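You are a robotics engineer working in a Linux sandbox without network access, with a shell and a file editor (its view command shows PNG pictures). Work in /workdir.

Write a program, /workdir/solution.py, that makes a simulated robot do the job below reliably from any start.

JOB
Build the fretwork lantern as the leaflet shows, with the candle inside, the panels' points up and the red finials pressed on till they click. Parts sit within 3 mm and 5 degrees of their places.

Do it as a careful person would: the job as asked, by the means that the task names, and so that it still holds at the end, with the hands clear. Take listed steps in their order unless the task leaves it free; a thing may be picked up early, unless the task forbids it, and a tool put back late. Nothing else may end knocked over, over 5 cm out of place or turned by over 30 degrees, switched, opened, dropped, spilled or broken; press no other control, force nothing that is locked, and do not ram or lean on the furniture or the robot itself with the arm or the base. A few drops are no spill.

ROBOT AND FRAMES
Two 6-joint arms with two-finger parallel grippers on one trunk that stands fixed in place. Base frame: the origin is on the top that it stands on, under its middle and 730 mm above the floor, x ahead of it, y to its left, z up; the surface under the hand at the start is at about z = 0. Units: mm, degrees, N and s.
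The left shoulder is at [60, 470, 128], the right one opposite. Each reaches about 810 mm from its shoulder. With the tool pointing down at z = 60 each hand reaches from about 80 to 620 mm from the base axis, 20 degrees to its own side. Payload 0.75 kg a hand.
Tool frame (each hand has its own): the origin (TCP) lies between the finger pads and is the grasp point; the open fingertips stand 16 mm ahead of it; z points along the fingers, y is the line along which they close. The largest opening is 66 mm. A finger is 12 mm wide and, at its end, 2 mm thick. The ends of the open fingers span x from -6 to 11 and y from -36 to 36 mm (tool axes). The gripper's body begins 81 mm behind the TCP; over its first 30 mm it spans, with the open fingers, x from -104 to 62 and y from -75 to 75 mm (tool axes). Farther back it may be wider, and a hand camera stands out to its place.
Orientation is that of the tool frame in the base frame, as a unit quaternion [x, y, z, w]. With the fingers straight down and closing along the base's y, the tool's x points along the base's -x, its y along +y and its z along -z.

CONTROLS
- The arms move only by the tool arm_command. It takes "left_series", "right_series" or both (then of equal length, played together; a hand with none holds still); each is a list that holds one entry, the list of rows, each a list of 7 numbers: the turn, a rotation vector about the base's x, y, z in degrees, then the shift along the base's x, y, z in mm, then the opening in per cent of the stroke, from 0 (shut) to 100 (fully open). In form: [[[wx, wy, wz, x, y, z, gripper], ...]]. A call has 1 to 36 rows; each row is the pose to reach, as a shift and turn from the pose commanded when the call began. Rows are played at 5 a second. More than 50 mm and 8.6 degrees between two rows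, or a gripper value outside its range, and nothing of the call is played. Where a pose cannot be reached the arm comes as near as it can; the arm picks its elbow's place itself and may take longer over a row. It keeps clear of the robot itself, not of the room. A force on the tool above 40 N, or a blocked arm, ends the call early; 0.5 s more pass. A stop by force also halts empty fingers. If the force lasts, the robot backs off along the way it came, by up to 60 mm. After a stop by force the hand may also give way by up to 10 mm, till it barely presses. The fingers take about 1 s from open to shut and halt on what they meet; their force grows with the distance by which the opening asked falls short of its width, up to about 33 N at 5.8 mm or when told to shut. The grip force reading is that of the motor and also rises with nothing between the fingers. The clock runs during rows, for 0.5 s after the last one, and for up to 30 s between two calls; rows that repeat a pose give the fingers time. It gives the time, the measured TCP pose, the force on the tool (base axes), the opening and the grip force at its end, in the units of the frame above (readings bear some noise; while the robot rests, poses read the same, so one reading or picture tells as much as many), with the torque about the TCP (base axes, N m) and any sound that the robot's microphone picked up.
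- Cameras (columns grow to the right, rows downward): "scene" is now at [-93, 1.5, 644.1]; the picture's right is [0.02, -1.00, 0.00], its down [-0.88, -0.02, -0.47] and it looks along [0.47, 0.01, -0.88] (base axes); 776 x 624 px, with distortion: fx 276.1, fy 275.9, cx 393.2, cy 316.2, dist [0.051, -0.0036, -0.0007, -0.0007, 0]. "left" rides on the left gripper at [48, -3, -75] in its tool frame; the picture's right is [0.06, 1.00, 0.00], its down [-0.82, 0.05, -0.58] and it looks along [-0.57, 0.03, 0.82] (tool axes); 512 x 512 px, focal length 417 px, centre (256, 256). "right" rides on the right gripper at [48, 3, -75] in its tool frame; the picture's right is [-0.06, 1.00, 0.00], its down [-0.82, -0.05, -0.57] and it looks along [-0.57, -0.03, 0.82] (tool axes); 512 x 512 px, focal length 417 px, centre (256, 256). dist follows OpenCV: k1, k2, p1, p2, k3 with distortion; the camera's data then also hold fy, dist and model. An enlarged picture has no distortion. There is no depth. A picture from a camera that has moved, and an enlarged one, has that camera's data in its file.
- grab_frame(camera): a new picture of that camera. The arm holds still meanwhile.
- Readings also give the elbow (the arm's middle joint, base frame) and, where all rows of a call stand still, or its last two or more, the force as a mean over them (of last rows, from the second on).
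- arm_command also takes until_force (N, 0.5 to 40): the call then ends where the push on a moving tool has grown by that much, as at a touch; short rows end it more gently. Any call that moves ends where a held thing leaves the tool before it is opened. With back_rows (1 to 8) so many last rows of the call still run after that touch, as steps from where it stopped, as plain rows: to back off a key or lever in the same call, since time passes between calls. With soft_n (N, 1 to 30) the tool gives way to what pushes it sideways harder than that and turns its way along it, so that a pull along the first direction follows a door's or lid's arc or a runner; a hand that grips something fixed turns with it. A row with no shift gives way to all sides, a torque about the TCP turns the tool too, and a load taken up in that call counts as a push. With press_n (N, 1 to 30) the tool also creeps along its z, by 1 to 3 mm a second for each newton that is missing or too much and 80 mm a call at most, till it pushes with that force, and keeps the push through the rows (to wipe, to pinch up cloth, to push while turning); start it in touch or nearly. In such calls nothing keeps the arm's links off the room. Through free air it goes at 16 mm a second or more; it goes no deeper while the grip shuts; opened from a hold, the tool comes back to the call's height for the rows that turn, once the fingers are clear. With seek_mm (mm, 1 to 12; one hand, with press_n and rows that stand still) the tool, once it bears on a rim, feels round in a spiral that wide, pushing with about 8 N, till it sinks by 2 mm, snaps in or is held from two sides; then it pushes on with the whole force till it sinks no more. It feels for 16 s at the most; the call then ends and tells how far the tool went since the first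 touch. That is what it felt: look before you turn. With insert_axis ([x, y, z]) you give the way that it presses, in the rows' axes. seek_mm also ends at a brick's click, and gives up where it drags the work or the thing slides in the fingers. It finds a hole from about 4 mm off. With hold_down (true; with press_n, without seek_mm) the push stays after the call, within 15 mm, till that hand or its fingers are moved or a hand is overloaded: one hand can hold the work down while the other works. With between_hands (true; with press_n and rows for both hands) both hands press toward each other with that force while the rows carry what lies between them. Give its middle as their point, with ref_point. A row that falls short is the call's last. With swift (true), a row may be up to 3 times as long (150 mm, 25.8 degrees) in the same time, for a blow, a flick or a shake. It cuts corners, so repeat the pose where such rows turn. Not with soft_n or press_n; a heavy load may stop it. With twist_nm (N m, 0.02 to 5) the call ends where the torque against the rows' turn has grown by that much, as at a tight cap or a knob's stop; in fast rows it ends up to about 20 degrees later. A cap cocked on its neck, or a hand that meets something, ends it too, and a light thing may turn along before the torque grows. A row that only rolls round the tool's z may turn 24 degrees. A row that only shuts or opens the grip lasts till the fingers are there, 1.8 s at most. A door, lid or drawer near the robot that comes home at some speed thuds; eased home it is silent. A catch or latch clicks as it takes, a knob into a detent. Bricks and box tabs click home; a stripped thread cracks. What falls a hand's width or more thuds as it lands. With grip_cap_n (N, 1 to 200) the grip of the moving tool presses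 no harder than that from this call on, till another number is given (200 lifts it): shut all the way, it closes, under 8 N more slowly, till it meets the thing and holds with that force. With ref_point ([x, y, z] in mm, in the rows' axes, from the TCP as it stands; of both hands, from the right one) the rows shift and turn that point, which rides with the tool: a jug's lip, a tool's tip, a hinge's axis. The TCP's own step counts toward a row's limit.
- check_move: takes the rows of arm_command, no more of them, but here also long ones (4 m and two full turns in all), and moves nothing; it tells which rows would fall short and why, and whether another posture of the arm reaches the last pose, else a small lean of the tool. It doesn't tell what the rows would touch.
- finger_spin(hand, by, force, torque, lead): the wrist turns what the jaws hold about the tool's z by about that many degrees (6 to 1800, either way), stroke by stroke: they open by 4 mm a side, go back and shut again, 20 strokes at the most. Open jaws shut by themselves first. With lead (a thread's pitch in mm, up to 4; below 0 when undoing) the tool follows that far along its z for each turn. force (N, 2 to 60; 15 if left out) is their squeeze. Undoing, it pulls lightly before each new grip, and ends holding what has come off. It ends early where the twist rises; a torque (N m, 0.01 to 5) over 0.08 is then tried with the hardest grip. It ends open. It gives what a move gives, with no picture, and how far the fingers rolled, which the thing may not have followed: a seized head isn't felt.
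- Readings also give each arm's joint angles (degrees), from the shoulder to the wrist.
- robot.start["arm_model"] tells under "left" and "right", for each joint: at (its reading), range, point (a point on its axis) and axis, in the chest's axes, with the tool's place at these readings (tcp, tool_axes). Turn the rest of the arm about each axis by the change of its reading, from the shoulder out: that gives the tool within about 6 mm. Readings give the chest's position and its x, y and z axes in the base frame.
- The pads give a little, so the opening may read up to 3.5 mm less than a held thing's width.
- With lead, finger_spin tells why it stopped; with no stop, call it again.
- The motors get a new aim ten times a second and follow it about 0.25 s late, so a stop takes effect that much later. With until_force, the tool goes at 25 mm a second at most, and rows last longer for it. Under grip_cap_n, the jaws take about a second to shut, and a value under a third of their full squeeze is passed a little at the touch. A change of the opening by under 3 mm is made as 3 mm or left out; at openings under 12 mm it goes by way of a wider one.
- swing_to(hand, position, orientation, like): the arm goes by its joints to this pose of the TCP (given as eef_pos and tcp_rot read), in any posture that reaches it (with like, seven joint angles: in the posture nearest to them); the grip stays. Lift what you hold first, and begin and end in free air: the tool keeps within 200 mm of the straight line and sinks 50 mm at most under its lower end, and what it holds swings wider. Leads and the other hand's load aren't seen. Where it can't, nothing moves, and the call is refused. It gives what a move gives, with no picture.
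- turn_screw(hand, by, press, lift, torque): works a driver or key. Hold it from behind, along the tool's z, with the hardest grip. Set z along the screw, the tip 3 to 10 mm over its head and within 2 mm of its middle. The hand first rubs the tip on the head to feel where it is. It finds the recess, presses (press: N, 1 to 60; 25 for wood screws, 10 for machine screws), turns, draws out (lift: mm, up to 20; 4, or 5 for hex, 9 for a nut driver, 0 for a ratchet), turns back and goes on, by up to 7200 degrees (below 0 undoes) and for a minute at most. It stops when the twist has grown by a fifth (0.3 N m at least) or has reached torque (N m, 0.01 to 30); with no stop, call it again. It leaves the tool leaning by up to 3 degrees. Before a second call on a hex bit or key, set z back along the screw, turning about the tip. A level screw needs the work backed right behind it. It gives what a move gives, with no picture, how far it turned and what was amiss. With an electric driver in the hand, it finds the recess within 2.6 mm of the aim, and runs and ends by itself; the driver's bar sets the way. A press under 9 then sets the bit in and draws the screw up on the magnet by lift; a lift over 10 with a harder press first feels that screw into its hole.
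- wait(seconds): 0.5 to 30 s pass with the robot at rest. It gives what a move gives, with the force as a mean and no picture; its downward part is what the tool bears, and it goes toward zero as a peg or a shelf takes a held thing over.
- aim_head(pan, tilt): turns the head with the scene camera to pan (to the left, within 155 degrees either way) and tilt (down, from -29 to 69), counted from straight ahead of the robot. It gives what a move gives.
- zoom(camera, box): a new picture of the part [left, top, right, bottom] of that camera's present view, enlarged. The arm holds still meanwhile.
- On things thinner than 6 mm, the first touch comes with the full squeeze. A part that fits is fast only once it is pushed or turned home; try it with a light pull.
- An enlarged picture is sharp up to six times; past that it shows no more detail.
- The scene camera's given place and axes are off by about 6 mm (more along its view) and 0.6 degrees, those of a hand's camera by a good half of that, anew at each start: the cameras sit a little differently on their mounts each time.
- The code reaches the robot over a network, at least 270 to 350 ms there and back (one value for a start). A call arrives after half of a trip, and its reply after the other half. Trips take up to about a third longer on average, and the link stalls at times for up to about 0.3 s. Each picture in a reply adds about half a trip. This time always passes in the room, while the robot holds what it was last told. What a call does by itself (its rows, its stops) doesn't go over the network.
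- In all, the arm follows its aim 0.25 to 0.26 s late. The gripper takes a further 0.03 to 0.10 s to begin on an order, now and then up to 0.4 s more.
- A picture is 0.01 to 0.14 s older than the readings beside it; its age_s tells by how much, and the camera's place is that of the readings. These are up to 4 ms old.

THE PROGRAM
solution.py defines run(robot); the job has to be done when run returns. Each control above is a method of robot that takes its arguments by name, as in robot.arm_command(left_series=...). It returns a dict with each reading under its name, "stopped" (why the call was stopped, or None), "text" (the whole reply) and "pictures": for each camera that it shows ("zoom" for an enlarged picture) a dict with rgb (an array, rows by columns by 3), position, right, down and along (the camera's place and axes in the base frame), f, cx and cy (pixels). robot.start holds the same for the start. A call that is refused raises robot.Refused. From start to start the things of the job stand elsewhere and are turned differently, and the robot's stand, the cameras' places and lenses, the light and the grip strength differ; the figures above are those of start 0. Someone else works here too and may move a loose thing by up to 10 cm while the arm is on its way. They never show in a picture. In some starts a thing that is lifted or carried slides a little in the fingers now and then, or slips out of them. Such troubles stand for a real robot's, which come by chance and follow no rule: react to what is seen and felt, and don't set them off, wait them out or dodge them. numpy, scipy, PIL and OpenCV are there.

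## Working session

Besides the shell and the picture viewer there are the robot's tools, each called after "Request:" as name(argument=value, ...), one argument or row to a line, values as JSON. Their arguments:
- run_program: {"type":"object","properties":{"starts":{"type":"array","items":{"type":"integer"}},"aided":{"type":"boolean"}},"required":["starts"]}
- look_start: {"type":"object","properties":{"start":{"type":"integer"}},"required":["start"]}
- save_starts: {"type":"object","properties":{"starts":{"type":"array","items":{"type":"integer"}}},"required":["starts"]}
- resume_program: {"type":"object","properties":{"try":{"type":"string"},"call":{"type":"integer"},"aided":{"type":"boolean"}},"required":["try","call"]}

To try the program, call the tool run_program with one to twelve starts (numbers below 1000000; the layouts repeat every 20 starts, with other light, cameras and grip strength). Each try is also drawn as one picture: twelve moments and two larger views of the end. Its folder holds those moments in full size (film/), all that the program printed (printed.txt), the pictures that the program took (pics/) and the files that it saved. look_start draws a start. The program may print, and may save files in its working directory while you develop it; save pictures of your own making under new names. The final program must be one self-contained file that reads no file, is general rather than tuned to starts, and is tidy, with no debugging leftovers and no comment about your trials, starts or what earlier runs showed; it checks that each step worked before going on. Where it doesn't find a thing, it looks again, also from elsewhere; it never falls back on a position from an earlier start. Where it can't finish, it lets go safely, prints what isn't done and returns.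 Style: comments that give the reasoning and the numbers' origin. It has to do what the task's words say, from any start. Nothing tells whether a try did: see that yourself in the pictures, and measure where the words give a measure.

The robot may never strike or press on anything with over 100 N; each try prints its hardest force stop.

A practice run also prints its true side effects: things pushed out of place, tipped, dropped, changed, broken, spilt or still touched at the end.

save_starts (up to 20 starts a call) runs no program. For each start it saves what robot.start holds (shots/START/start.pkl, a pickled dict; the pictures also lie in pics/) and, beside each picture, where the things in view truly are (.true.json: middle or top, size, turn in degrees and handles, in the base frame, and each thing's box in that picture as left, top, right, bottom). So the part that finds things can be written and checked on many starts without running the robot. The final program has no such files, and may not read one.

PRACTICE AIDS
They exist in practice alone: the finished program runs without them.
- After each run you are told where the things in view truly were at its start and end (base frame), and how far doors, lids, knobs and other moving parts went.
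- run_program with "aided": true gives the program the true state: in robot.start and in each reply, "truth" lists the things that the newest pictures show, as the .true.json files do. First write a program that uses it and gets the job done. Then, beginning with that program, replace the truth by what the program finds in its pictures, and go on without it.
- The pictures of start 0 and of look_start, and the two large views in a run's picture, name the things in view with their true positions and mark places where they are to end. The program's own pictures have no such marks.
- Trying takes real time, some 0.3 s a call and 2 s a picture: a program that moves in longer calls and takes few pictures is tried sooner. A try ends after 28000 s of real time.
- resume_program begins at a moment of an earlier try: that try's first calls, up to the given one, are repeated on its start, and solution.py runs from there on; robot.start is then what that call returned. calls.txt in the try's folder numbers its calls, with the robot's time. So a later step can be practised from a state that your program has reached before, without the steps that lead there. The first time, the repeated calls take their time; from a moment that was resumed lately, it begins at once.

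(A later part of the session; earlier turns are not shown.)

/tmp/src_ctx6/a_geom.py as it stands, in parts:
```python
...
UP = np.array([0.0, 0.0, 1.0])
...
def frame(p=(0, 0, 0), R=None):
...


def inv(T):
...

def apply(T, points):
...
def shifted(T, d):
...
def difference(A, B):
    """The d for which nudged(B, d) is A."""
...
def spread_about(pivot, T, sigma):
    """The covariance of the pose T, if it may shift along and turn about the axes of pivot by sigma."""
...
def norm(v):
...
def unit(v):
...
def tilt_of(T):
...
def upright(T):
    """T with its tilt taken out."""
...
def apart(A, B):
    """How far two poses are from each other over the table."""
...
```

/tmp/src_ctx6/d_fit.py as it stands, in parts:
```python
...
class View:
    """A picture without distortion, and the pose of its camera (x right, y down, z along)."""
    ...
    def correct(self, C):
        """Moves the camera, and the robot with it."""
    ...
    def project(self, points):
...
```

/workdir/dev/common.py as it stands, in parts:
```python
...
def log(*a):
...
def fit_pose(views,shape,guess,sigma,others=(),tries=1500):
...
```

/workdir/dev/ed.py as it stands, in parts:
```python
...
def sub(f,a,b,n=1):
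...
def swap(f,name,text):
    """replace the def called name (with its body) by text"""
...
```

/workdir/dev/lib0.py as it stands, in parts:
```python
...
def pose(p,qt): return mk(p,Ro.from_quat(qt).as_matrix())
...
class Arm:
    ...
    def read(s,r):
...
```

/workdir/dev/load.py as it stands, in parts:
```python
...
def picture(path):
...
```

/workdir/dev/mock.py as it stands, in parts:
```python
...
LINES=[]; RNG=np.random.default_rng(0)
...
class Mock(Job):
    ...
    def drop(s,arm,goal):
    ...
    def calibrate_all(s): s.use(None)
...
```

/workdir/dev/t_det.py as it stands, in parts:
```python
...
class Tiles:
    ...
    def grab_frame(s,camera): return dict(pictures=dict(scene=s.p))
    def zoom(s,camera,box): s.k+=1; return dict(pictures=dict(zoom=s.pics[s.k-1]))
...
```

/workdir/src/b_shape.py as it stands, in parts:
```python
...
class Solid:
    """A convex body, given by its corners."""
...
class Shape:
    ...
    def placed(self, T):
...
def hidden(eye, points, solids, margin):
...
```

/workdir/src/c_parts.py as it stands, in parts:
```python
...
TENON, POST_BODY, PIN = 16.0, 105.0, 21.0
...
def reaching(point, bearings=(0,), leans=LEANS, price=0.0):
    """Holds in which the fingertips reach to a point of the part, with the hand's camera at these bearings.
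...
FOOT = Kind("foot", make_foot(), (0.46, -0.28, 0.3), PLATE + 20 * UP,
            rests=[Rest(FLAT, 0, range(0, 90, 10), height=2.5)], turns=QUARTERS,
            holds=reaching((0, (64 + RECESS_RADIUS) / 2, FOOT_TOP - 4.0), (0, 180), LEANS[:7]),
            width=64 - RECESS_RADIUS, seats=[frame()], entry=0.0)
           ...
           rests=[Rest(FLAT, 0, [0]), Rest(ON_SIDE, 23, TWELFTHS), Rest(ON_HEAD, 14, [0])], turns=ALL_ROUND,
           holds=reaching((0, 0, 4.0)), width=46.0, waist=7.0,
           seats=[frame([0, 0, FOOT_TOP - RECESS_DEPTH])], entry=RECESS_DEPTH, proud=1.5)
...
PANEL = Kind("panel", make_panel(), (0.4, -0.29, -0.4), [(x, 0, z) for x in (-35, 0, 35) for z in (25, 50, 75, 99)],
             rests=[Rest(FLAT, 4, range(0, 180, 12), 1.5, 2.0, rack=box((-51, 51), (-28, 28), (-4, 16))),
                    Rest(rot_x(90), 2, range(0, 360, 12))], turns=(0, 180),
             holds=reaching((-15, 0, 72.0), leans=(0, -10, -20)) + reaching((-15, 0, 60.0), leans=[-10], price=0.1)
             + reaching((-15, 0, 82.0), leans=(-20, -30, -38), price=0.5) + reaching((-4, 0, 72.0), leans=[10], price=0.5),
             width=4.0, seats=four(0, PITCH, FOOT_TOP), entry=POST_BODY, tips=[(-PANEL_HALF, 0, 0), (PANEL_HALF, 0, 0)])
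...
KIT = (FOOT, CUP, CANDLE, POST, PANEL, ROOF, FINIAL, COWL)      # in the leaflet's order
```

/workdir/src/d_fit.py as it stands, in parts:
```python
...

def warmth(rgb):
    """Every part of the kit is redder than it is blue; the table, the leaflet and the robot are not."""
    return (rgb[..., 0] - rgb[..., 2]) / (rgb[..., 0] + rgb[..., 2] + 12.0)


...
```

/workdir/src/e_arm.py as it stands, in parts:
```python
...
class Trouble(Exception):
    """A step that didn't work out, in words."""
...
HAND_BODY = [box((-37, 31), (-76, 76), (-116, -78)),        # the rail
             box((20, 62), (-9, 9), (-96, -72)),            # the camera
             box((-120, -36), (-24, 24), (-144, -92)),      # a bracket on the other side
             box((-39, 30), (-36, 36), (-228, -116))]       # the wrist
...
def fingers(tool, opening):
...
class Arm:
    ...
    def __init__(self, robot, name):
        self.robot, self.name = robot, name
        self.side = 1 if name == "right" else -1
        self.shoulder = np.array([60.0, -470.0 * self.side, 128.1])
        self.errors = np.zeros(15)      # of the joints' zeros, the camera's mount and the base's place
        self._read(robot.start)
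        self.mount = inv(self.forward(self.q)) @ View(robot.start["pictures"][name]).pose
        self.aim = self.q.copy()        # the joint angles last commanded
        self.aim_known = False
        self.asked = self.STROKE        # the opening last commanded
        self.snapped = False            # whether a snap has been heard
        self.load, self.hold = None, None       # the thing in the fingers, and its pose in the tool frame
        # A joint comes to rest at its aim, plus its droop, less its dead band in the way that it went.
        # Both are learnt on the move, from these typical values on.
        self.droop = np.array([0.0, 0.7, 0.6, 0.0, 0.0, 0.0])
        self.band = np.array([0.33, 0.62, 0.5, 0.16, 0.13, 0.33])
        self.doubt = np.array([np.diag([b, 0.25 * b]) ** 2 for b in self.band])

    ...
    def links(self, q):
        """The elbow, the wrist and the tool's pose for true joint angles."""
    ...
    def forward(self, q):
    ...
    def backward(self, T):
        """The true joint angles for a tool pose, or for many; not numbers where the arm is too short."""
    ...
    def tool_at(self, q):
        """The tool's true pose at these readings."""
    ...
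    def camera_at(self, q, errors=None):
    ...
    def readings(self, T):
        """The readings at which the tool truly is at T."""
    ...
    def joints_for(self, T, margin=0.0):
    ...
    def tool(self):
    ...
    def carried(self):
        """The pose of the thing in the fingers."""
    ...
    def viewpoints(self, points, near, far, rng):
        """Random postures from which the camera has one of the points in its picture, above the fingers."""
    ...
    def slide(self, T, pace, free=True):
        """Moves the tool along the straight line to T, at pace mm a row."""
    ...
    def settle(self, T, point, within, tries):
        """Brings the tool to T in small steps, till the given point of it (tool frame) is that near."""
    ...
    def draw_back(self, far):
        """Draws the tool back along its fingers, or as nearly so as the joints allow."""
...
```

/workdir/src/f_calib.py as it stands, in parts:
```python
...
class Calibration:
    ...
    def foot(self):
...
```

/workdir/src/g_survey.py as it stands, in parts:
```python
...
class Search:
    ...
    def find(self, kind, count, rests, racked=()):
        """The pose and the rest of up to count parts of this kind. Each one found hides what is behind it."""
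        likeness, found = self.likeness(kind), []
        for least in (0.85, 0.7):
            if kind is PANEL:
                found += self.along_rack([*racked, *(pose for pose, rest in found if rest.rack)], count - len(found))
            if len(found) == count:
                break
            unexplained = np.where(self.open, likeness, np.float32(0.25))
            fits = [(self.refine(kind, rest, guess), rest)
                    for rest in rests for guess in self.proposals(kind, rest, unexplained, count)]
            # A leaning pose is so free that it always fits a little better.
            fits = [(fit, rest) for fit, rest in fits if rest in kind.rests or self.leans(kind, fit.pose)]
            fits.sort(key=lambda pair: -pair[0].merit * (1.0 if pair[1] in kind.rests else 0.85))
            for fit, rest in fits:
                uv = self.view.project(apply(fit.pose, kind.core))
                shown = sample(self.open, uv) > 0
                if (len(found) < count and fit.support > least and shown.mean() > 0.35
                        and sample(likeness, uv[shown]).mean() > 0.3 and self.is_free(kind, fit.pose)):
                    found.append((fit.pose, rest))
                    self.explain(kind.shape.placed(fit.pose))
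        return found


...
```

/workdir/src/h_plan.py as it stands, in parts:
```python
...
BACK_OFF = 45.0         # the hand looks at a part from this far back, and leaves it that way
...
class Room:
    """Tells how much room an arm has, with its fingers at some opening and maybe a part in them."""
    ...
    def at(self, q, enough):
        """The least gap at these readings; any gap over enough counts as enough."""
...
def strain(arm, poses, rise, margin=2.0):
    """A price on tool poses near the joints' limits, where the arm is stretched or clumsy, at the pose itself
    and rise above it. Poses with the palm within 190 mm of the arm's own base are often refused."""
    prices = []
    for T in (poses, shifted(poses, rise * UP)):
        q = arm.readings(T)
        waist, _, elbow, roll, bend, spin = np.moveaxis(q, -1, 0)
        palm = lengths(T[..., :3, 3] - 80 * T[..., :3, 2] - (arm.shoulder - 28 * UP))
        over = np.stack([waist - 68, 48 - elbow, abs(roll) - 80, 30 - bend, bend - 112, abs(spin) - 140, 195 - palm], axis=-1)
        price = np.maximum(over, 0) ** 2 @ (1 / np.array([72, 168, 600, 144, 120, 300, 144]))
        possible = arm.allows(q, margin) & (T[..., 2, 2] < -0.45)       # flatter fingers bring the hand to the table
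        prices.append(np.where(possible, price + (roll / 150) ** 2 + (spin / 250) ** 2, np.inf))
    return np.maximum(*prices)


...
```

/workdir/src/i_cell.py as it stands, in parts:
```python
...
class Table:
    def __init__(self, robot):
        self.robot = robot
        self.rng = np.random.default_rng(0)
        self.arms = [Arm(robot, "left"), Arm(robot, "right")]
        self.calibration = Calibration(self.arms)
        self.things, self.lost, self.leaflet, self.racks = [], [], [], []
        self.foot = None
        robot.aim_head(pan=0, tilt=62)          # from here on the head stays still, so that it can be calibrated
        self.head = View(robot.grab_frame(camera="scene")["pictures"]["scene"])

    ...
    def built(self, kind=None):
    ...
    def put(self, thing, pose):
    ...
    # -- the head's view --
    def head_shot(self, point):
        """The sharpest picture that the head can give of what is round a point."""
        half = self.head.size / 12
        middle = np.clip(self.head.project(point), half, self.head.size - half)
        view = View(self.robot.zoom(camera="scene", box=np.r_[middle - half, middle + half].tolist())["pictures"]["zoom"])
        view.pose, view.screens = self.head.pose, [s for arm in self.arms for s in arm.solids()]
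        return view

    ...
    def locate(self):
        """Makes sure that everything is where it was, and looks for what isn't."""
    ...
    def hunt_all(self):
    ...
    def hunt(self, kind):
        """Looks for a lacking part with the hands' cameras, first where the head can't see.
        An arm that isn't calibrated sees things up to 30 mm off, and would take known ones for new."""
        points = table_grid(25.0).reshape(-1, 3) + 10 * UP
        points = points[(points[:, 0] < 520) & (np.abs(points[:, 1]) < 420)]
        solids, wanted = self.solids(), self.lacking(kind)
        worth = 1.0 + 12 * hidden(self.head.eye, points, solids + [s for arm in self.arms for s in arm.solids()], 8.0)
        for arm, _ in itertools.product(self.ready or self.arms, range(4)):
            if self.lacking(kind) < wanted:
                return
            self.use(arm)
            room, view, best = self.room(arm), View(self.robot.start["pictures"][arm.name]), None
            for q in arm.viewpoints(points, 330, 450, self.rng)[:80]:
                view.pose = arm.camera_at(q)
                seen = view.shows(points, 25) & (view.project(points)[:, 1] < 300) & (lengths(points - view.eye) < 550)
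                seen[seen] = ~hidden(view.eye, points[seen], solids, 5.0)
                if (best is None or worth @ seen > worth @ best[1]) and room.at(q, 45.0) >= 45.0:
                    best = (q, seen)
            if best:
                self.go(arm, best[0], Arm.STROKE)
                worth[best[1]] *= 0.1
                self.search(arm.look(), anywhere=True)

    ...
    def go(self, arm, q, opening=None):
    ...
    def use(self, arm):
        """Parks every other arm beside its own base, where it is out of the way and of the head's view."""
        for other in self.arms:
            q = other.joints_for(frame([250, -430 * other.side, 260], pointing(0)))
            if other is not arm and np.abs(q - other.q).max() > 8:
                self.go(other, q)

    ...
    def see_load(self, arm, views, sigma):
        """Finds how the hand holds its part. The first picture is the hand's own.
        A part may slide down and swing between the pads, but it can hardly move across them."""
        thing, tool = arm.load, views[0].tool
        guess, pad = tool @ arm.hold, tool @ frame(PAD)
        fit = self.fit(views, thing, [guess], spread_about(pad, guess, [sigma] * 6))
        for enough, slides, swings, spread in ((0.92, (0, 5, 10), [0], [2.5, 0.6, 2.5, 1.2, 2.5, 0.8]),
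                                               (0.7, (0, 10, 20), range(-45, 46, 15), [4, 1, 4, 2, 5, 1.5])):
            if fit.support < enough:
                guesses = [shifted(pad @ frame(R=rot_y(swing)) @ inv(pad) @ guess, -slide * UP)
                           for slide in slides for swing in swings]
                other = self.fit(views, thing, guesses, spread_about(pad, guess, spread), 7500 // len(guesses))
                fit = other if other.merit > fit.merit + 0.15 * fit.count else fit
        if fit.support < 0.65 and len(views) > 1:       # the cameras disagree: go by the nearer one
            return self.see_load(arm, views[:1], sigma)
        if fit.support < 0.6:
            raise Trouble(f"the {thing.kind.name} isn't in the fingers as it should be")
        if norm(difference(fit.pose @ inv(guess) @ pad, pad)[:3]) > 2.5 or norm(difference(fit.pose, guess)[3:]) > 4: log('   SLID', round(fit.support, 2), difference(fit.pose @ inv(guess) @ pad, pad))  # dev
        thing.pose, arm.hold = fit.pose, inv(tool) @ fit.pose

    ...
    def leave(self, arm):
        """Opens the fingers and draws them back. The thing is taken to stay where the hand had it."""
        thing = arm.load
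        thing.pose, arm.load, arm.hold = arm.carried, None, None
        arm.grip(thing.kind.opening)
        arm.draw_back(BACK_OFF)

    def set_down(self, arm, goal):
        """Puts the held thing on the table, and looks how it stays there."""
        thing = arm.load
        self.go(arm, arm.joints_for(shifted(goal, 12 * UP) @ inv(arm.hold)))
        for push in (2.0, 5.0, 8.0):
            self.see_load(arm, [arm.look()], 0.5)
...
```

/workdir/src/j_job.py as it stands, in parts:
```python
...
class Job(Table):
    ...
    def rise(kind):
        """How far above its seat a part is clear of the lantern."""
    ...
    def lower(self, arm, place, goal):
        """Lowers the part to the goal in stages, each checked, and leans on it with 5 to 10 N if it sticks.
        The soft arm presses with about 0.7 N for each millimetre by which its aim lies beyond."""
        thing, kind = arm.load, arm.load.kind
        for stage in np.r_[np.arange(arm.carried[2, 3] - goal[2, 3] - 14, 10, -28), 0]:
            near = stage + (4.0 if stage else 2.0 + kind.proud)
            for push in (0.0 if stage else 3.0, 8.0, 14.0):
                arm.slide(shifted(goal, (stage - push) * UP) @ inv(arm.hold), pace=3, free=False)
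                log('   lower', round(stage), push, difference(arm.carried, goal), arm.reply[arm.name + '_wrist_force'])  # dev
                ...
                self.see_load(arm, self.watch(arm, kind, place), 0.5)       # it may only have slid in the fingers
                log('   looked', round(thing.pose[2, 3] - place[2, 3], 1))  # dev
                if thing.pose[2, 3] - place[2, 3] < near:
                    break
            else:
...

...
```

```bash
cd /workdir && cat dev/ed.py && grep -n "def overview" -A22 src/g_survey.py && sed -n 1,90p src/f_calib.py
```

```text
import re
def sub(f,a,b,n=1):
    p='/workdir/'+(f if '/' in f else 'src/'+f); s=open(p).read()
    assert s.count(a)>=1,(f,a)
    assert n is None or s.count(a)==n,(f,a,s.count(a))
    open(p,'w').write(s.replace(a,b))
def swap(f,name,text):
    """replace the def called name (with its body) by text"""
    p='/workdir/'+(f if '/' in f else 'src/'+f); L=open(p).read().split('\n')
    i=[k for k,l in enumerate(L) if re.match(r'\s*def %s\('%name,l)]; assert len(i)==1,(name,i); i=i[0]
    ind=len(L[i])-len(L[i].lstrip()); j=i+1
    while j<len(L) and (not L[j].strip() or len(L[j])-len(L[j].lstrip())>ind): j+=1
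    while not L[j-1].strip(): j-=1
    if not text.strip():
        while j<len(L) and not L[j].strip(): j+=1
    open(p,'w').write('\n'.join(L[:i]+(text.strip('\n').split('\n') if text.strip() else [])+L[j:]))
21:def overview(robot):
22-    """One sharp picture of the whole table, pieced together from enlargements of the head's view."""
23-    whole = robot.grab_frame(camera="scene")["pictures"]["scene"]
24-    plain = View(whole)
25-    corners = np.array(list(itertools.product(TABLE_X, TABLE_Y, (0, 60))))
26-    uv = np.clip(plain.project(corners), 0, plain.size)
27-    low, high = uv.min(axis=0), uv.max(axis=0)
28-    scale = 1050 / plain.f                              # about 1.5 pixels a millimetre
29-    size = np.round((high - low) * scale).astype(int)
30-    centre = (plain.centre + 0.5 - low) * scale
31-    canvas = np.zeros((size[1], size[0], 3), np.uint8)
32-    # The boxes are given in the distorted picture, where the table looks up to 6 % larger.
33-    low, high = (np.clip(plain.centre + (k - plain.centre) * 1.06, 0, plain.size) for k in (low, high))
34-    cell, tint = (high - low) / (3, 2), None
35-    for i, j in ((1, 0), (1, 1), (0, 0), (0, 1), (2, 0), (2, 1))[::-1]:
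36-        crop = np.clip([low + cell * (i - 0.04, j - 0.04), low + cell * (i + 1.04, j + 1.04)], 0, plain.size)
37-        tile = View(robot.zoom(camera="scene", box=crop.ravel().tolist())["pictures"]["zoom"])
38-        tint = table_colour(tile) if tint is None else tint
39-        even = np.clip(tile.rgb * (tint / table_colour(tile)), 0, 255).astype(np.uint8)     # each has its own exposure
40-        k = 1050 / tile.f
41-        cv2.warpAffine(even, np.c_[k * np.eye(2), centre - 0.5 - k * tile.centre], tuple(size), canvas,
42-                       cv2.INTER_CUBIC, cv2.BORDER_TRANSPARENT)
43-    return View({**whole, "rgb": canvas, "f": 1050.0, "cx": centre[0], "cy": centre[1]})


# ----------------------------------------------------------------------------
# Calibration. Pictures of the foot from many postures give the errors of each arm's joint
# zeros, camera mount and base; those alone explain the true poses to about 0.2 mm.
# ----------------------------------------------------------------------------
class Calibration:
    # Spread of the errors: joint zeros (degrees), the mount (mm, degrees) and the base (mm).
    ARM_SIGMA = np.array([1.2, 1.2, 1.2, 3.0, 3.0, 3.0, 3.0, 3.0, 3.0, 0.35, 0.35, 0.35, 4.0, 4.0, 0.7])
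    # What the model leaves unexplained in one picture (mm, degrees).
    REST = np.diag([0.18, 0.18, 0.18, 0.06, 0.06, 0.06]) ** 2
    SIGHT = np.diag([0.15, 0.15, 0.3, 0.2, 0.2, 0.08]) ** 2     # and what a fit of the foot typically leaves open

    def __init__(self, arms):
        self.arms = list(arms)
        self.sigma = np.tile(self.ARM_SIGMA, len(self.arms))
        self.state = np.zeros(len(self.sigma))      # the arms' errors, then six for each place of the foot
        self.covariance = np.diag(self.sigma ** 2)
        self.places = []
        self.sights = []

    def new_place(self, guess, shift, turn):
        """The foot lies flat on the table, somewhere near guess."""
        sigma = [shift, shift, 0.3, 0.05, 0.05, turn]
        self.places.append(guess)
        self.sigma, self.state = np.r_[self.sigma, sigma], np.r_[self.state, np.zeros(6)]
        grown = np.diag(self.sigma ** 2)
        grown[:-6, :-6] = self.covariance
        self.covariance = grown

    @property
    def foot(self):
        return nudged(self.places[-1], self.state[-6:])

    def _columns(self, arm, place):
        return np.r_[15 * self.arms.index(arm) + np.arange(15), 15 * len(self.arms) + 6 * place + np.arange(6)]

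    def _miss(self, arm, q, seen, place):
        """How far a sight of the foot (its pose in the camera's frame) is from the foot, and the Jacobian."""
        columns = self._columns(arm, place)

        def miss(x):
            return difference(arm.camera_at(q, x[:15]) @ seen, nudged(self.places[place], x[15:]))

        here = miss(self.state[columns])
        J = np.zeros((6, len(self.state)))
        J[:, columns] = np.array([miss(self.state[columns] + 0.01 * step) - here for step in np.eye(21)]).T / 0.01
        return here, J

    def jacobian(self, arm, q):
        return self._miss(arm, q, inv(arm.camera_at(q)) @ self.foot, len(self.places) - 1)[1]

    def observe(self, arm, view, others):
        """Fits the foot in a picture from the arm's camera and learns from it. Returns whether it was found."""
        J = self.jacobian(arm, view.q)
        spread = J @ self.covariance @ J.T * 1.5 + 16 * self.REST
        guesses = [self.foot]
        if np.trace(spread[:2, :2]) > 60:       # too vague for the edges alone: begin where the foot's colour is
            gain = spread[:, :2] @ np.linalg.inv(spread[:2, :2] + 30 * np.eye(2))
            search = Search(view, [])
            proposals = search.proposals(FOOT, FOOT.rests[0], search.likeness(FOOT), 1)
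            shifts = [difference(T, self.foot)[:2] for T in proposals]
            guesses += [nudged(self.foot, gain @ d) for d in shifts if d @ np.linalg.solve(spread[:2, :2], d) < 20]
            spread = spread - gain @ spread[:2]
        fit = max((fit_pose([view], FOOT.shape, guess, spread, others, tries=2500) for guess in guesses),
                  key=lambda fit: fit.merit)
        fit = fit_pose([view], FOOT.shape, fit.pose, [2, 2, 2, 1, 1, 1], others, tries=300)
        if fit.support < 0.8 or fit.count < 90:
            return False
        self.sights.append((arm, view.q, inv(view.pose) @ fit.pose, len(self.places) - 1,
                            np.linalg.inv(fit.covariance + self.REST)))
        for _ in range(2):
            H = np.diag(self.sigma ** -2.0)
            g = H @ self.state
            for *sight, weight in self.sights:
                miss, J = self._miss(*sight)
                weight = weight / (1 + miss @ weight @ miss / 30)       # a wrong fit mustn't spoil the rest
                H, g = H + J.T @ weight @ J, g + J.T @ weight @ miss
            self.covariance = np.linalg.inv(H)
            self.state = self.state - self.covariance @ g
        for k, each in enumerate(self.arms):
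            each.errors = self.state[15 * k:15 * k + 15]
        return True

    def worth(self, arm, q):
        """What a picture from this posture would tell, in nats."""
        J = self.jacobian(arm, q)
        return 0.5 * np.linalg.slogdet(np.eye(6) + np.linalg.solve(self.REST + self.SIGHT, J @ self.covariance @ J.T))[1]
```

```bash
cd /workdir && cp -r src /workdir/dev/src_ctx8 && cat > /tmp/e1.py <<'EOF'
exec(open('/workdir/dev/ed.py').read())
sub('d_fit.py','''def warmth(rgb):''','''def enlarged(robot, camera, view, point, times):
    """A new picture of what a camera with this view has round a point, enlarged so many times."""
    half = view.size / times / 2
    middle = np.clip(view.project(point), half, view.size - half)
    return View(robot.zoom(camera=camera, box=np.r_[middle - half, middle + half].tolist())["pictures"]["zoom"])


def warmth(rgb):''')
sub('e_arm.py','''        self.mount = inv(self.forward(self.q)) @ View(robot.start["pictures"][name]).pose
''','''        self.lens = View(robot.start["pictures"][name])
        self.mount = inv(self.forward(self.q)) @ self.lens.pose
''')
swap('e_arm.py','solids','''
    def solids(self, q=None):
        """The hand and the forearm, as they are or at other readings."""
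        q = self.q if q is None else q
        (elbow, wrist, _), tool = self.links(q + self.errors[:6]), self.tool_at(q)
        forearm = Solid([end + corner for end in (elbow, wrist) for corner in itertools.product((-40, 40), repeat=3)])
        return [(forearm, frame())] + [(piece, tool) for piece in HAND_BODY] + fingers(tool, self.opening)

    def view_at(self, q):
        """What the camera has in its picture at these readings."""
        self.lens.pose = self.camera_at(q)
        return self.lens
''')
swap('e_arm.py','look','''
    def look(self, point=None):
        """A picture from the hand's camera; given a point far off, an enlarged one of the 140 mm round it."""
        if point is None:
            view = View(self.robot.grab_frame(camera=self.name)["pictures"][self.name])
        else:
            whole = self.view_at(self.q)
            times = whole.size[0] / whole.f * norm(point - whole.eye) / 280
            view = enlarged(self.robot, self.name, whole, point, max(times, 1.2))
        view.q = self.q = self.backward(view.pose @ inv(self.mount))
        view.pose = self.camera_at(view.q)
        view.tool = self.tool_at(view.q)
        view.screens = fingers(view.tool, self.opening)
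        return view
''')
swap('i_cell.py','head_shot','''
    def head_shot(self, point):
        """The sharpest picture that the head can give of what is round a point."""
        view = enlarged(self.robot, "scene", self.head, point, 6)
        view.pose, view.screens = self.head.pose, [s for arm in self.arms for s in arm.solids()]
        return view
''')
sub('i_cell.py','''            room, view, best = self.room(arm), View(self.robot.start["pictures"][arm.name]), None
''','''            room, best = self.room(arm), None
''')
sub('i_cell.py','''                view.pose = arm.camera_at(q)
''','''                view = arm.view_at(q)
''')
swap('i_cell.py','room','''
    def room(self, arm, also=()):
        others = [s for other in self.arms if other is not arm
                  for s in other.solids() + (other.load.kind.shape.placed(other.carried) if other.load else [])]
        return Room(arm, [*self.solids(), *others, *also], max(arm.opening, arm.asked), arm.load and arm.load.kind, arm.hold)
''')
sub('i_cell.py','''        for other in self.arms:
            q = other.joints_for(frame([250''','''        self.lookout = None
        for other in self.arms:
            q = other.joints_for(frame([250''')
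sub('i_cell.py','''        self.foot = None
        robot.aim_head''','''        self.foot = None
        self.lookout = None         # the arm whose camera watches the other one work, if any
        robot.aim_head''')
sub('i_cell.py','''spread_about(pad, guess, [sigma] * 6))''','''spread_about(pad, guess, [sigma] * 4 + [1.5, sigma]))''')
sub('i_cell.py','''# the cameras disagree: go by the nearer one
            return self.see_load(arm, views[:1], sigma)''','''# the cameras disagree: go by the nearer ones
            return self.see_load(arm, views[:-1], sigma)''')
sub('c_parts.py','holds=reaching((0, 0, 4.0)), width=46.0','holds=reaching((0, 0, 6.0)), width=46.0')
sub('h_plan.py','[72, 168, 600','[30, 168, 600')

swap('j_job.py','watch','''
    def post_lookout(self, arm, kind, place):
        """Brings the other hand's camera to where it sees the held part from the side. The hand's own camera
        looks along the pads, and can hardly tell how a part has swung between them."""
        other = next((other for other in self.ready if other is not arm), None)
        if other is None or self.lookout:
            return
        mouth = shifted(self.foot.pose @ place, (kind.entry + 2) * UP)
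        marks, across = apply(mouth, np.vstack([kind.tips, kind.core])), arm.tool[:3, 1]
        weights = np.r_[np.full(len(kind.tips), 1 / len(kind.tips)), np.full(len(kind.core), 1 / len(kind.core))]
        screens = self.solids() + arm.solids(arm.readings(shifted(arm.tool, (mouth - arm.carried)[:3, 3])))
        room = self.room(other, also=arm.solids(arm.readings(shifted(arm.tool, -self.rise(kind) * UP))))

        def price(q):
            eye = other.camera_at(q)[:3, 3]
            return (strain(other, other.tool_at(q), 0) / 4 - 2 * abs(unit(mouth[:3, 3] - eye) @ across)
                    + weights @ hidden(eye, marks, screens, 0.0))

        choice = sorted(other.viewpoints([shifted(mouth, -0.5 * kind.entry * UP)[:3, 3]], 280, 440, self.rng)[:200], key=price)
        choice = [q for q in choice[:40] if np.isfinite(price(q)) and room.at(q, 50.0) >= 50.0]
        if choice:
            q = min(choice, key=lambda q: price(q) + weights @ hidden(self.head.eye, marks, other.solids(q), 5.0) / 2)
            log('   lookout', round(price(q), 2), (other.camera_at(q) - mouth)[:3, 3], len(choice))  # dev
            self.go(other, q)
            self.lookout = other

    def watch(self, arm, kind, place):
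        """Pictures from the hand, the lookout and the head, which tell how the lantern stands.
        What is left of each camera's error is taken out by fitting the lantern in its picture."""
        parts = [part for part in self.built() if KIT.index(part.kind) < KIT.index(kind) and not part.kind.round]
        lantern, others = self.lantern(parts), self.solids(but=[self.foot] + parts)
        point = apply(self.foot.pose @ place, 0.5 * kind.entry * UP)
        views = [arm.look(), self.head_shot(point)]
        if self.lookout:
            views.insert(1, self.lookout.look(point))
            views[1].screens += arm.solids()
        if arm.load:
            arm.load.pose = arm.carried
            others += arm.load.solids()
        fit = fit_pose(views[-1:], lantern, self.foot.pose, [1.5, 1.5, 0.03, 0.02, 0.02, 1.0], others, tries=500)
        if fit.support > 0.6 and fit.count > 40:
            self.put(self.foot, upright(shifted(fit.pose, -fit.pose[2, 3] * UP)))
        fits = [fit_pose([view], lantern, self.foot.pose, [0.7, 0.7, 0.5, 0.1, 0.1, 0.15], others, tries=400) for view in views]
        found = [(view, fit) for view, fit in zip(views, fits) if fit.support > 0.55 and fit.count > 20]
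        if not found:
            raise Trouble("the lantern isn't where it was")
        if self.lookout: log('      reg', *['%.2f/%d %s' % (f.support, f.count, difference(f.pose, self.foot.pose)[:3]) for f in fits])  # dev
        for view, fit in found:
            view.correct(self.foot.pose @ inv(fit.pose))
        return views
''')
swap('j_job.py','enter','''
    def take_aim(self, arm, place, turn):
        """Looks at the held part and at its place. Returns its pose as it first touches that, how far each of its
        tips is from there, and where the arm's readings put it, less where it is seen."""
        thing, kind = arm.load, arm.load.kind
        views = self.watch(arm, kind, place)
        self.see_load(arm, views, 0.5)
        mouth = self.mouth(views, kind, place) @ turn
        tips = apply(thing.pose, kind.tips)
        return mouth, tips - apply(mouth, kind.tips), (apply(arm.carried, kind.tips) - tips).mean(axis=0)

    def enter(self, arm, place, turn):
        """Gets the held part's tips into their holes. The arm lands within about half a millimetre of its aim, which
        is all the play there is, so it touches down lightly, looks, and tries again with the miss taken out.
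        Returns where the arm's readings put the part, less where it is seen."""
        thing, kind = arm.load, arm.load.kind
        middle, bias, planned = kind.tips.mean(axis=0), np.zeros(3), arm.hold
        for attempt in range(10):
            if attempt == (0 if kind is PANEL else 3):
                self.post_lookout(arm, kind, place)
            mouth, miss, offset = self.take_aim(arm, place, turn)
            log('   aim', attempt, 'miss', miss.mean(axis=0), 'turn', difference(thing.pose, mouth)[3:], 'reg', offset)  # dev
            if norm(difference(arm.hold, planned)[3:]) > 8:
                raise Trouble(f"the {kind.name} has swung round in the fingers")
            T = shifted(mouth, offset + bias) @ inv(arm.hold)
            if attempt == 0 and kind is PANEL:          # there are only 2 mm between its ends and the pins
                arm.settle(shifted(T, (PIN + 6) * UP), apply(arm.hold, middle), within=1.0, tries=2)
            arm.slide(shifted(T, 5 * UP), pace=4)
            arm.settle(shifted(T, 5 * UP), apply(arm.hold, middle), within=0.7, tries=2)
            for push in (4.5, 7.5, 10.5):       # the joints may also stick short of their aim, with nothing touched
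                arm.slide(shifted(T, -push * UP), pace=1.5, free=False)
                if arm.tool[2, 3] - T[2, 3] < -2.8 or arm.pressure > 1.5:
                    break
            mouth, miss, offset = self.take_aim(arm, place, turn)
            log('   try', attempt + 1, 'miss', miss.mean(axis=0), round(miss[:, 2].max(), 1), 'turn', difference(thing.pose, mouth)[3:], 'F', arm.reply[arm.name + '_wrist_force'], 'reg', offset)  # dev
            if miss[:, 2].max() < -2.0 and norm(miss.mean(axis=0)[:2]) < 2.5:
                return offset
            bias -= 0.4 * np.clip(miss.mean(axis=0), -1.5, 1.5) * (1, 1, 0)
            arm.slide(shifted(arm.tool, (5 - min(miss[:, 2].min(), 0)) * UP), pace=3, free=False)
        raise Trouble(f"the {kind.name} won't go into its place")
''')
sub('j_job.py','''                log('   looked', round(thing.pose[2, 3] - place[2, 3], 1))  # dev
''','''                log('   looked', difference(thing.pose, self.foot.pose @ place)[:3], round(tilt_of(thing.pose), 1))  # dev
                if apart(thing.pose, self.foot.pose @ place) > 4 or tilt_of(thing.pose) > 5:
                    raise Trouble(f"the {kind.name} has caught on something")
''')
sub('j_job.py','''                arm.draw_back(BACK_OFF)
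        self.locate()''','''                arm.draw_back(BACK_OFF)
            if arm.load and self.built() and apart(arm.carried, self.foot.pose) < FOOT.radius:
                kind = arm.load.kind        # it may be pushing the lantern aside or tipping it
                clear = shifted(arm.tool, max(kind.seats[0][2, 3] + self.rise(kind) - arm.carried[2, 3], 0) * UP)
                if arm.joints_for(clear, margin=-1.0) is not None:
                    arm.slide(clear, pace=3, free=False)
        self.locate()''')
EOF
python3 /tmp/e1.py && grep -n "def apart" -A4 src/a_geom.py && python3 dev/build.py dev/common.py dev/t_run.py && python3 dev/lint.py; cat dev/mockall; sed -n 1,60p dev/mock.py | cut -c1-200
```

```text
107:def apart(A, B):
108-    """How far two poses are from each other over the table."""
109-    return norm(A[:2, 3] - B[:2, 3])
110-
111-
2323 lines
attribute? 127 hull.equations
attribute? 128 hull.simplices
attribute? 2253 s.__dict__
attribute? 2210 self.__dict__
attribute? 127 hull.equations
attribute? 2281 open('/workdir/dev/resume.txt').read
#!/bin/bash
cd /workdir; (OMP_NUM_THREADS=1 python3 dev/mock.py 0 1 2 3 4 5 6 7 8 9 > /tmp/m1.txt 2>&1 &  OMP_NUM_THREADS=1 python3 dev/mock.py 10 11 12 13 14 15 16 17 18 19 > /tmp/m2.txt 2>&1; wait); cat /tmp/m1.txt /tmp/m2.txt
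exec(open('/workdir/dev/load.py').read())
def brief(T): return np.r_[T[:3,3],yaw_of(T)].round().astype(int).tolist()
VERB=len(sys.argv)>1 and sys.argv[1]=='-v'
LINES=[]; RNG=np.random.default_rng(0)
def log(*a):
    LINES.append(' '.join(map(str,a)))
    if VERB: print(*a)
def checkpoint(*a): pass
NAMES=dict(foot=FOOT,cup=CUP,votive=CANDLE,post=POST,panel=PANEL,roof=ROOF,finial=FINIAL,cowl=COWL)
class Mock(Job):
    ready=property(lambda s:s.arms)
    def __init__(s,n):
        rb=Rb(n); s.arms=[Arm(rb,'left'),Arm(rb,'right')]; s.head=sceneview(n); s.things=[]; s.racks=[]; s.site=None; s.placed=False; s.rows=0; s.bad=[]
        s.leaflet=find_leaflet(s.head) if 0 else []
        for t in truths(n):
            k=next(v for w,v in NAMES.items() if w in t['name']); P=true_pose(t); P[2,3]=k.rests[0].pose[2,3]
            s.things.append(Thing(k,P,k.rests[0]))
            if k.rests[0].rack: s.racks.append((k.rests[0].rack,P))
        s.foot=s.loose(FOOT)[0]
        for a in s.arms: a.q=a.joints_for(frame([250,-430*a.side,260],pointing(0)))
    def go(s,arm,q,opening=None):
        if q is None: raise Trouble('reach')
        if opening is not None: arm.asked=arm.opening=opening
        r=s.room(arm).route(q); s.rows+=len(r); arm.q=q
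        if arm.load: s.top=max(apply(arm.tool_at(k)@arm.hold,arm.load.kind.cloud)[:,2].min() for k in r); log('      carried at',round(s.top))
    def take(s,plan,lift):
        arm=plan.arm; s.use(arm); T=plan.thing.pose@plan.turn@plan.grasp; s.go(arm,s.vantage(arm,T),plan.thing.kind.opening)
        arm.load,arm.hold=plan.thing,inv(plan.grasp); arm.q=arm.joints_for(shifted(T,lift*UP)); arm.asked=0; arm.opening=plan.thing.kind.width; return True
    def drop(s,arm,goal):
        t=arm.load; t.pose=goal; T=goal@inv(arm.hold); arm.load=arm.hold=None; arm.asked=arm.opening=t.kind.opening
        arm.q=arm.joints_for(shifted(T,-BACK_OFF*T[:3,2]),-2); t.rest=t.kind.standing; return t
    def set_down(s,arm,goal):
        s.go(arm,arm.joints_for(shifted(goal,12*UP)@inv(arm.hold))); s.drop(arm,goal)
    def calibrate_all(s): s.use(None)
    def install(s,kind,place):
        goals,rise=[shifted(s.foot.pose@place,kind.proud*UP)],s.rise(kind)-kind.proud
        if not s.loose(kind): return
        arm=s.fetch(s.loose(kind),goals,rise); H=arm.hold; bad=0
        for i in range(12):
            arm.hold=frame(PAD)@nudged(frame(),RNG.normal(size=6)*(1.5,.5,1.5,.5,1.5,.5))@frame(-PAD)@H
            try: s.go.__func__; g=s.station(arm,goals,rise); assert arm.joints_for(shifted(g,rise*UP)@inv(arm.hold)) is not None
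            except Trouble: bad+=1
        if bad: s.bad.append((kind.name,bad))
        arm.hold=H; goal=s.station(arm,goals,rise)
        s.go(arm,arm.joints_for(shifted(goal,rise*UP)@inv(arm.hold)))
        t=s.drop(arm,goal); t.pose=goals[0]; t.seat=t.place=place
for n in [int(a) for a in sys.argv[1:] if a!='-v'] or range(20):
    LINES.clear(); t0=time.time(); j=Mock(n); err=''
    try:
        j.choose_site(); t1=time.time()-t0; j.place_foot()
        for kind in KIT[1:]:
            for place in kind.seats: j.install(kind,place)
    except Trouble as e: err='FAIL '+str(e)
    P=[l.split() for l in LINES if ' lean ' in l]
    print(n,LINES[0],'%.0f/%.0fs'%(t1,time.time()-t0),err,j.bad or '','\n    ',' '.join('%s%s%s:%s/%s'%(p[0][:3],{'direct':'','RELAY':'*','ASIDE':'+'}[p[1]],p[2][0].upper(),p[3],p[5]) for p in P),flus
```

```bash
cd /workdir && python3 - <<'EOF'
exec(open('/workdir/dev/ed.py').read())
sub('dev/mock.py',"s.rows=0; s.bad=[]","s.rows=0; s.bad=[]; s.rng=np.random.default_rng(0); s.lookout=None")
sub('dev/mock.py',"        t=s.drop(arm,goal); t.pose=goals[0]","        if kind is PANEL:\n            s.post_lookout(arm,kind,place)\n            if not s.lookout: s.bad.append('nolookout')\n        t=s.drop(arm,goal); t.pose=goals[0]")
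EOF
tail -c 400 dev/mock.py; time OMP_NUM_THREADS=1 python3 dev/mock.py -v 5 10 | grep -v carried | cut -c1-160 | grep -i "lookout\|panel\|site"
```

```text
ce_foot()
        for kind in KIT[1:]:
            for place in kind.seats: j.install(kind,place)
    except Trouble as e: err='FAIL '+str(e)
    P=[l.split() for l in LINES if ' lean ' in l]
    print(n,LINES[0],'%.0f/%.0fs'%(t1,time.time()-t0),err,j.bad or '','\n    ',' '.join('%s%s%s:%s/%s'%(p[0][:3],{'direct':'','RELAY':'*','ASIDE':'+'}[p[1]],p[2][0].upper(),p[3],p[5]) for p in P),flush=True)
site [295, 0, 0, 60] 16.3 foot [108, 209, 0, 134]Traceback (most recent call last):
  File "/workdir/dev/mock.py", line 53, in <module>
    j.choose_site(); t1=time.time()-t0; j.place_foot()
                                        ~~~~~~~~~~~~^^
  File "/workdir/src/j_job.py", line 173, in place_foot
    self.hunt_all()
    ~~~~~~~~~~~~~^^
  File "/workdir/src/i_cell.py", line 155, in hunt_all
    self.hunt(kind)
    ~~~~~~~~~^^^^^^
  File "/workdir/src/i_cell.py", line 178, in hunt
    self.search(arm.look(), anywhere=True)
                ~~~~~~~~^^
  File "/workdir/src/e_arm.py", line 158, in look
    view = View(self.robot.grab_frame(camera=self.name)["pictures"][self.name])
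                ^^^^^^^^^^^^^^^^^^^^^
AttributeError: 'Rb' object has no attribute 'grab_frame'

real	0m9.606s
user	0m9.353s
sys	0m0.209s
```

```bash
cd /workdir && python3 - <<'EOF'
exec(open('/workdir/dev/ed.py').read())
sub('dev/mock.py',"    def calibrate_all(s): s.use(None)\n","    def calibrate_all(s): s.use(None)\n    def hunt_all(s): pass\n    def hunt(s,kind): pass\n")
sub('dev/mock.py',"flush=True)","'\\n    ',*[' '.join(l.split()[1:2]+l.split()[-1:]) +';' for l in LINES if 'lookout' in l],flush=True)")
EOF
time dev/mockall 2>&1 | cut -c1-250
```

```text
0 site [235, 45, 0, 75] 9.0 foot [220, 24, 0, 168] 2/16s   
     fin+L:4.8/0 fooR:0.0/0 cupR:0.3/10 canR:0.7/10 posL:0.0/0 posL:0.1/0 posL:0.1/0 posL:1.9/10 panL:0.5/0 panL:0.3/10 panL:0.9/10 panL:1.3/0 rooR:0.3/10 finR:0.3/0 finL:0.3/0 finL:0.3/0 cowR:3.9/38 
     -1.38 18; -1.77 28; -1.57 26; -1.84 31;
1 site [250, 45, 0, 75] 6.2 foot [342, 39, 0, 165] 2/13s   
     fooL:0.1/0 cupL:2.2/30 canR:0.7/10 posL:0.1/0 posL:0.1/0 posL:0.1/0 posL:0.7/10 panL:0.5/10 panL:0.3/10 panL:0.6/0 panL:1.0/10 rooR:0.2/0 finR:0.3/0 finR:1.3/20 finR:1.8/20 cowR:0.2/10 
     -1.38 22; -1.77 28; -1.52 23; -1.83 30;
2 site [235, 60, 0, 60] 9.6 foot [163, 17, 0, 131] 2/18s   
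     fin+L:5.0/10 fooL:0.4/10 cupR:0.4/10 canL:0.3/0 posL:0.1/0 posL:0.1/0 posL:0.1/0 posL:1.2/10 panL:0.5/10 panL:0.2/10 panL:0.5/10 panL:0.5/10 rooR:0.3/10 finL:0.3/0 finR:1.3/20 finR:3.8/38 cowR:0.7/10 
     -1.61 32; -1.74 25; -1.69 26; -1.74 30;
3 site [250, 45, 0, 75] 8.3 foot [228, 40, 0, -85] 2/13s   
     fooR:0.0/0 cupR:1.0/20 canR:0.4/0 posL:0.0/0 posL:0.1/0 posL:0.0/0 posL:1.3/10 panL:0.5/10 panL:0.3/10 panL:0.6/0 panL:1.0/10 rooR:0.2/0 finR:2.4/30 finR:2.7/30 finR:5.8/45 cowR:2.7/30 
     -1.38 22; -1.77 28; -1.52 23; -1.83 31;
4 site [250, 45, 0, 75] 6.7 foot [274, 1, 0, -96] 2/13s   
     fooR:0.0/0 cupR:2.8/30 canR:0.4/0 posL:0.0/0 posL:0.1/0 posL:0.0/0 posL:1.3/10 panL:0.5/10 panL:0.3/10 panL:0.6/0 panL:1.0/10 rooR:0.2/0 finR:0.6/10 finR:1.4/20 finR:2.1/20 cowR:0.2/10 
     -1.38 22; -1.77 29; -1.53 24; -1.83 30;
5 site [295, 0, 0, 60] 16.3 foot [108, 209, 0, 134] 2/21s   
     fin+R:5.0/10 fin+R:5.0/0 fooL:1.1/20 cupR:0.0/0 canR:0.3/0 posL:0.2/10 posL:0.0/0 posL:0.2/0 posL:1.2/20 panL:0.7/0 panL:0.5/10 panL:2.3/20 panL:5.3/38 rooR:0.1/0 finR:1.2/20 finR:1.2/20 finR:0.3/0 cowR:0.9/20 
     -1.77 30; -1.66 31; -1.81 23; -1.58 35;
6 site [250, 45, 0, 75] 8.7 foot [190, 42, 0, -89] 3/14s   
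     cow+L:4.0/0 fooL:0.0/0 cupR:2.1/30 canR:1.1/10 posL:0.0/0 posL:0.1/0 posL:0.0/0 posL:1.3/10 panL:0.5/10 panL:0.3/10 panL:0.6/0 panL:1.0/10 rooR:0.2/0 finR:0.3/0 finR:1.4/20 finR:1.8/20 cowL:0.0/0 
     -1.38 22; -1.77 29; -1.53 23; -1.83 30;
7 site [250, 45, 0, 75] 8.5 foot [175, -36, 0, 37] 3/14s   
     fooR:0.2/0 cupR:0.1/0 canR:1.3/20 posL:0.0/0 posL:0.1/0 posL:0.0/0 posL:1.3/10 panL:0.5/10 panL:0.3/10 panL:0.6/0 panL:1.0/10 rooR:0.2/0 finR:3.6/38 finR:5.7/45 finL:7.8/51 cowR:0.2/10 
     -1.38 22; -1.77 28; -1.53 23; -1.83 30;
8 site [250, 45, 0, 75] 6.4 foot [345, 14, 0, 114] 3/13s   
     fooR:0.0/0 cupR:2.1/30 canR:0.4/0 posL:0.1/0 posL:0.1/0 posL:0.1/0 posL:0.7/10 panL:0.5/10 panL:0.3/10 panL:0.6/0 panL:1.0/10 rooR:0.2/0 finR:0.3/0 finR:1.4/20 finL:2.3/30 cowR:0.2/10 
     -1.38 22; -1.77 29; -1.48 23; -1.83 30;
9 site [250, 45, 0, 75] 5.1 foot [109, 232, 0, -30] 3/16s   
     fooL:0.3/10 cupL:0.0/0 canR:0.6/10 posL:0.1/0 posL:0.1/0 posL:0.1/0 posL:0.7/10 panL:0.5/10 panL:0.3/10 panL:0.6/0 panL:1.0/10 rooR:0.2/0 finR:0.3/0 finL:0.3/0 finL:0.5/10 cowR:0.2/10 
     -1.38 22; -1.77 29; -1.48 23; -1.83 31;
10 site [265, 45, 0, 75] 8.1 foot [246, 8, 0, -93] 2/17s   
     fooR:0.0/0 cupR:2.8/30 canL:0.3/0 posL:0.1/0 posL:0.1/0 posL:0.0/0 posL:0.8/0 panL:0.5/10 panL:0.3/10 panL:0.5/0 panL:0.8/10 rooR:0.1/0 finR:0.3/0 finR:4.4/38 finR:11.2/56 cowR:0.3/10 
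     -1.37 21; -1.77 30; -1.48 23; -1.83 29;
11 site [145, 195, 0, 75] 14.6 foot [419, -57, 0, -92] 2/25s   
     fooL:1.7/20 cupL:0.3/10 canL:5.5/45 posL:0.3/10 posL:1.7/20 posL:0.2/0 posL:0.1/0 panL:3.2/30 panL:0.9/20 panL:0.3/10 panL:0.3/10 roo*R:9.8/0 rooL:3.2/10 finL:1.2/20 fin*R:6.1/0 finL:1.5/20 finR:3.1/30 cowR:6.7/51 
     -1.55 28; -1.69 31; -1.32 16; -1.7 24;
12 site [272, 61, 0, 77] 4.2 foot [272, 61, 0, 77] 3/14s   
     cupR:0.8/10 canR:1.1/10 posL:0.0/0 posL:0.5/0 posL:0.0/0 posL:0.1/0 panL:0.3/10 panL:0.5/10 panL:0.5/0 panL:0.3/10 rooR:0.2/0 finR:2.4/30 finR:0.6/10 finR:0.6/10 cowR:0.9/20 
     -1.51 21; -1.77 29; -1.24 12; -1.82 32;
13 site [250, 45, 0, 75] 7.4 foot [336, 64, 0, -158] 3/17s   
     fin+R:4.8/0 fooL:0.0/0 cupR:0.1/0 canR:0.4/0 posL:0.1/0 posL:0.1/0 posL:0.1/0 posL:0.7/10 panL:0.5/10 panL:0.3/10 panL:0.6/0 panL:1.0/10 rooR:0.2/0 finR:0.3/0 finR:1.3/20 finR:1.8/20 cowR:0.3/10 
     -1.38 22; -1.77 29; -1.52 24; -1.83 31;
14 site [250, 45, 0, 75] 6.4 foot [318, 47, 0, -3] 2/13s   
     fooL:0.1/0 cupR:0.1/0 canR:4.3/38 posL:0.0/0 posL:0.1/0 posL:0.0/0 posL:1.3/10 panL:0.5/10 panL:0.3/10 panL:0.6/0 panL:1.0/10 rooR:0.2/0 finR:0.3/0 finR:1.3/20 finR:2.4/30 cowR:0.2/10 
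     -1.38 22; -1.77 28; -1.48 22; -1.83 30;
15 site [265, 60, 0, 75] 9.3 foot [58, 261, 0, 128] 2/6s FAIL neither arm can bring the foot to its place  
     fin+L:4.8/0 
    
16 site [340, 60, 0, 75] 11.0 foot [425, 59, 0, -135] 3/19s  [('cowl', 1)] 
     fin+L:5.0/10 fooL:0.0/0 cupR:0.3/10 canL:0.4/0 posL:0.1/0 posL:0.3/10 posL:0.0/0 posL:0.0/0 panL:1.1/20 panL:1.3/20 panL:0.3/10 panL:0.3/10 rooR:0.8/20 finL:0.3/0 finL:0.6/10 finR:3.7/38 cowR:1.2/20 
     -1.8 33; -1.19 24; -1.82 22; -1.25 18;
17 site [265, 60, 0, 75] 7.9 foot [228, 48, 0, -88] 3/17s   
     fooL:0.0/0 cupL:0.0/0 canL:0.3/0 posL:0.0/0 posL:0.1/0 posL:0.0/0 posL:0.7/0 panL:0.5/0 panL:0.3/10 panL:0.4/10 panL:0.6/10 rooR:0.2/0 finR:1.5/20 finR:5.2/38 finR:7.5/51 cowR:0.9/20 
     -1.37 17; -1.77 28; -1.48 20; -1.83 30;
18 site [250, 45, 0, 75] 6.7 foot [220, 38, 0, -117] 3/14s   
     fooR:0.0/0 cupR:0.1/0 canR:0.6/10 posL:0.0/0 posL:0.1/0 posL:0.0/0 posL:1.3/10 panL:0.5/10 panL:0.3/10 panL:0.6/0 panL:1.0/10 rooR:0.2/0 finR:0.3/0 finR:2.5/30 finR:2.6/30 cowR:0.2/10 
     -1.38 22; -1.77 28; -1.53 24; -1.83 31;
19 site [295, 0, 0, 60] 20.3 foot [52, 224, 0, -52] 2/26s  [('panel', 1)] 
     can+R:4.2/10 fin+R:4.8/0 fin+R:4.8/0 fin+R:5.0/10 fooL:1.9/20 cupR:0.3/10 canR:0.3/0 posL:1.2/20 posL:0.2/10 posL:0.0/0 posL:0.2/0 panL:5.2/38 panL:0.7/0 panL:0.5/10 panL:2.3/20 rooR:0.1/0 finR:0.3/0 finR:1.2/20 finR:1.2/20 cowR:0.2/10 
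     -1.61 32; -1.84 25; -1.69 27; -1.84 31;
real	2m48.502s
user	5m13.846s
sys	0m2.793s
```

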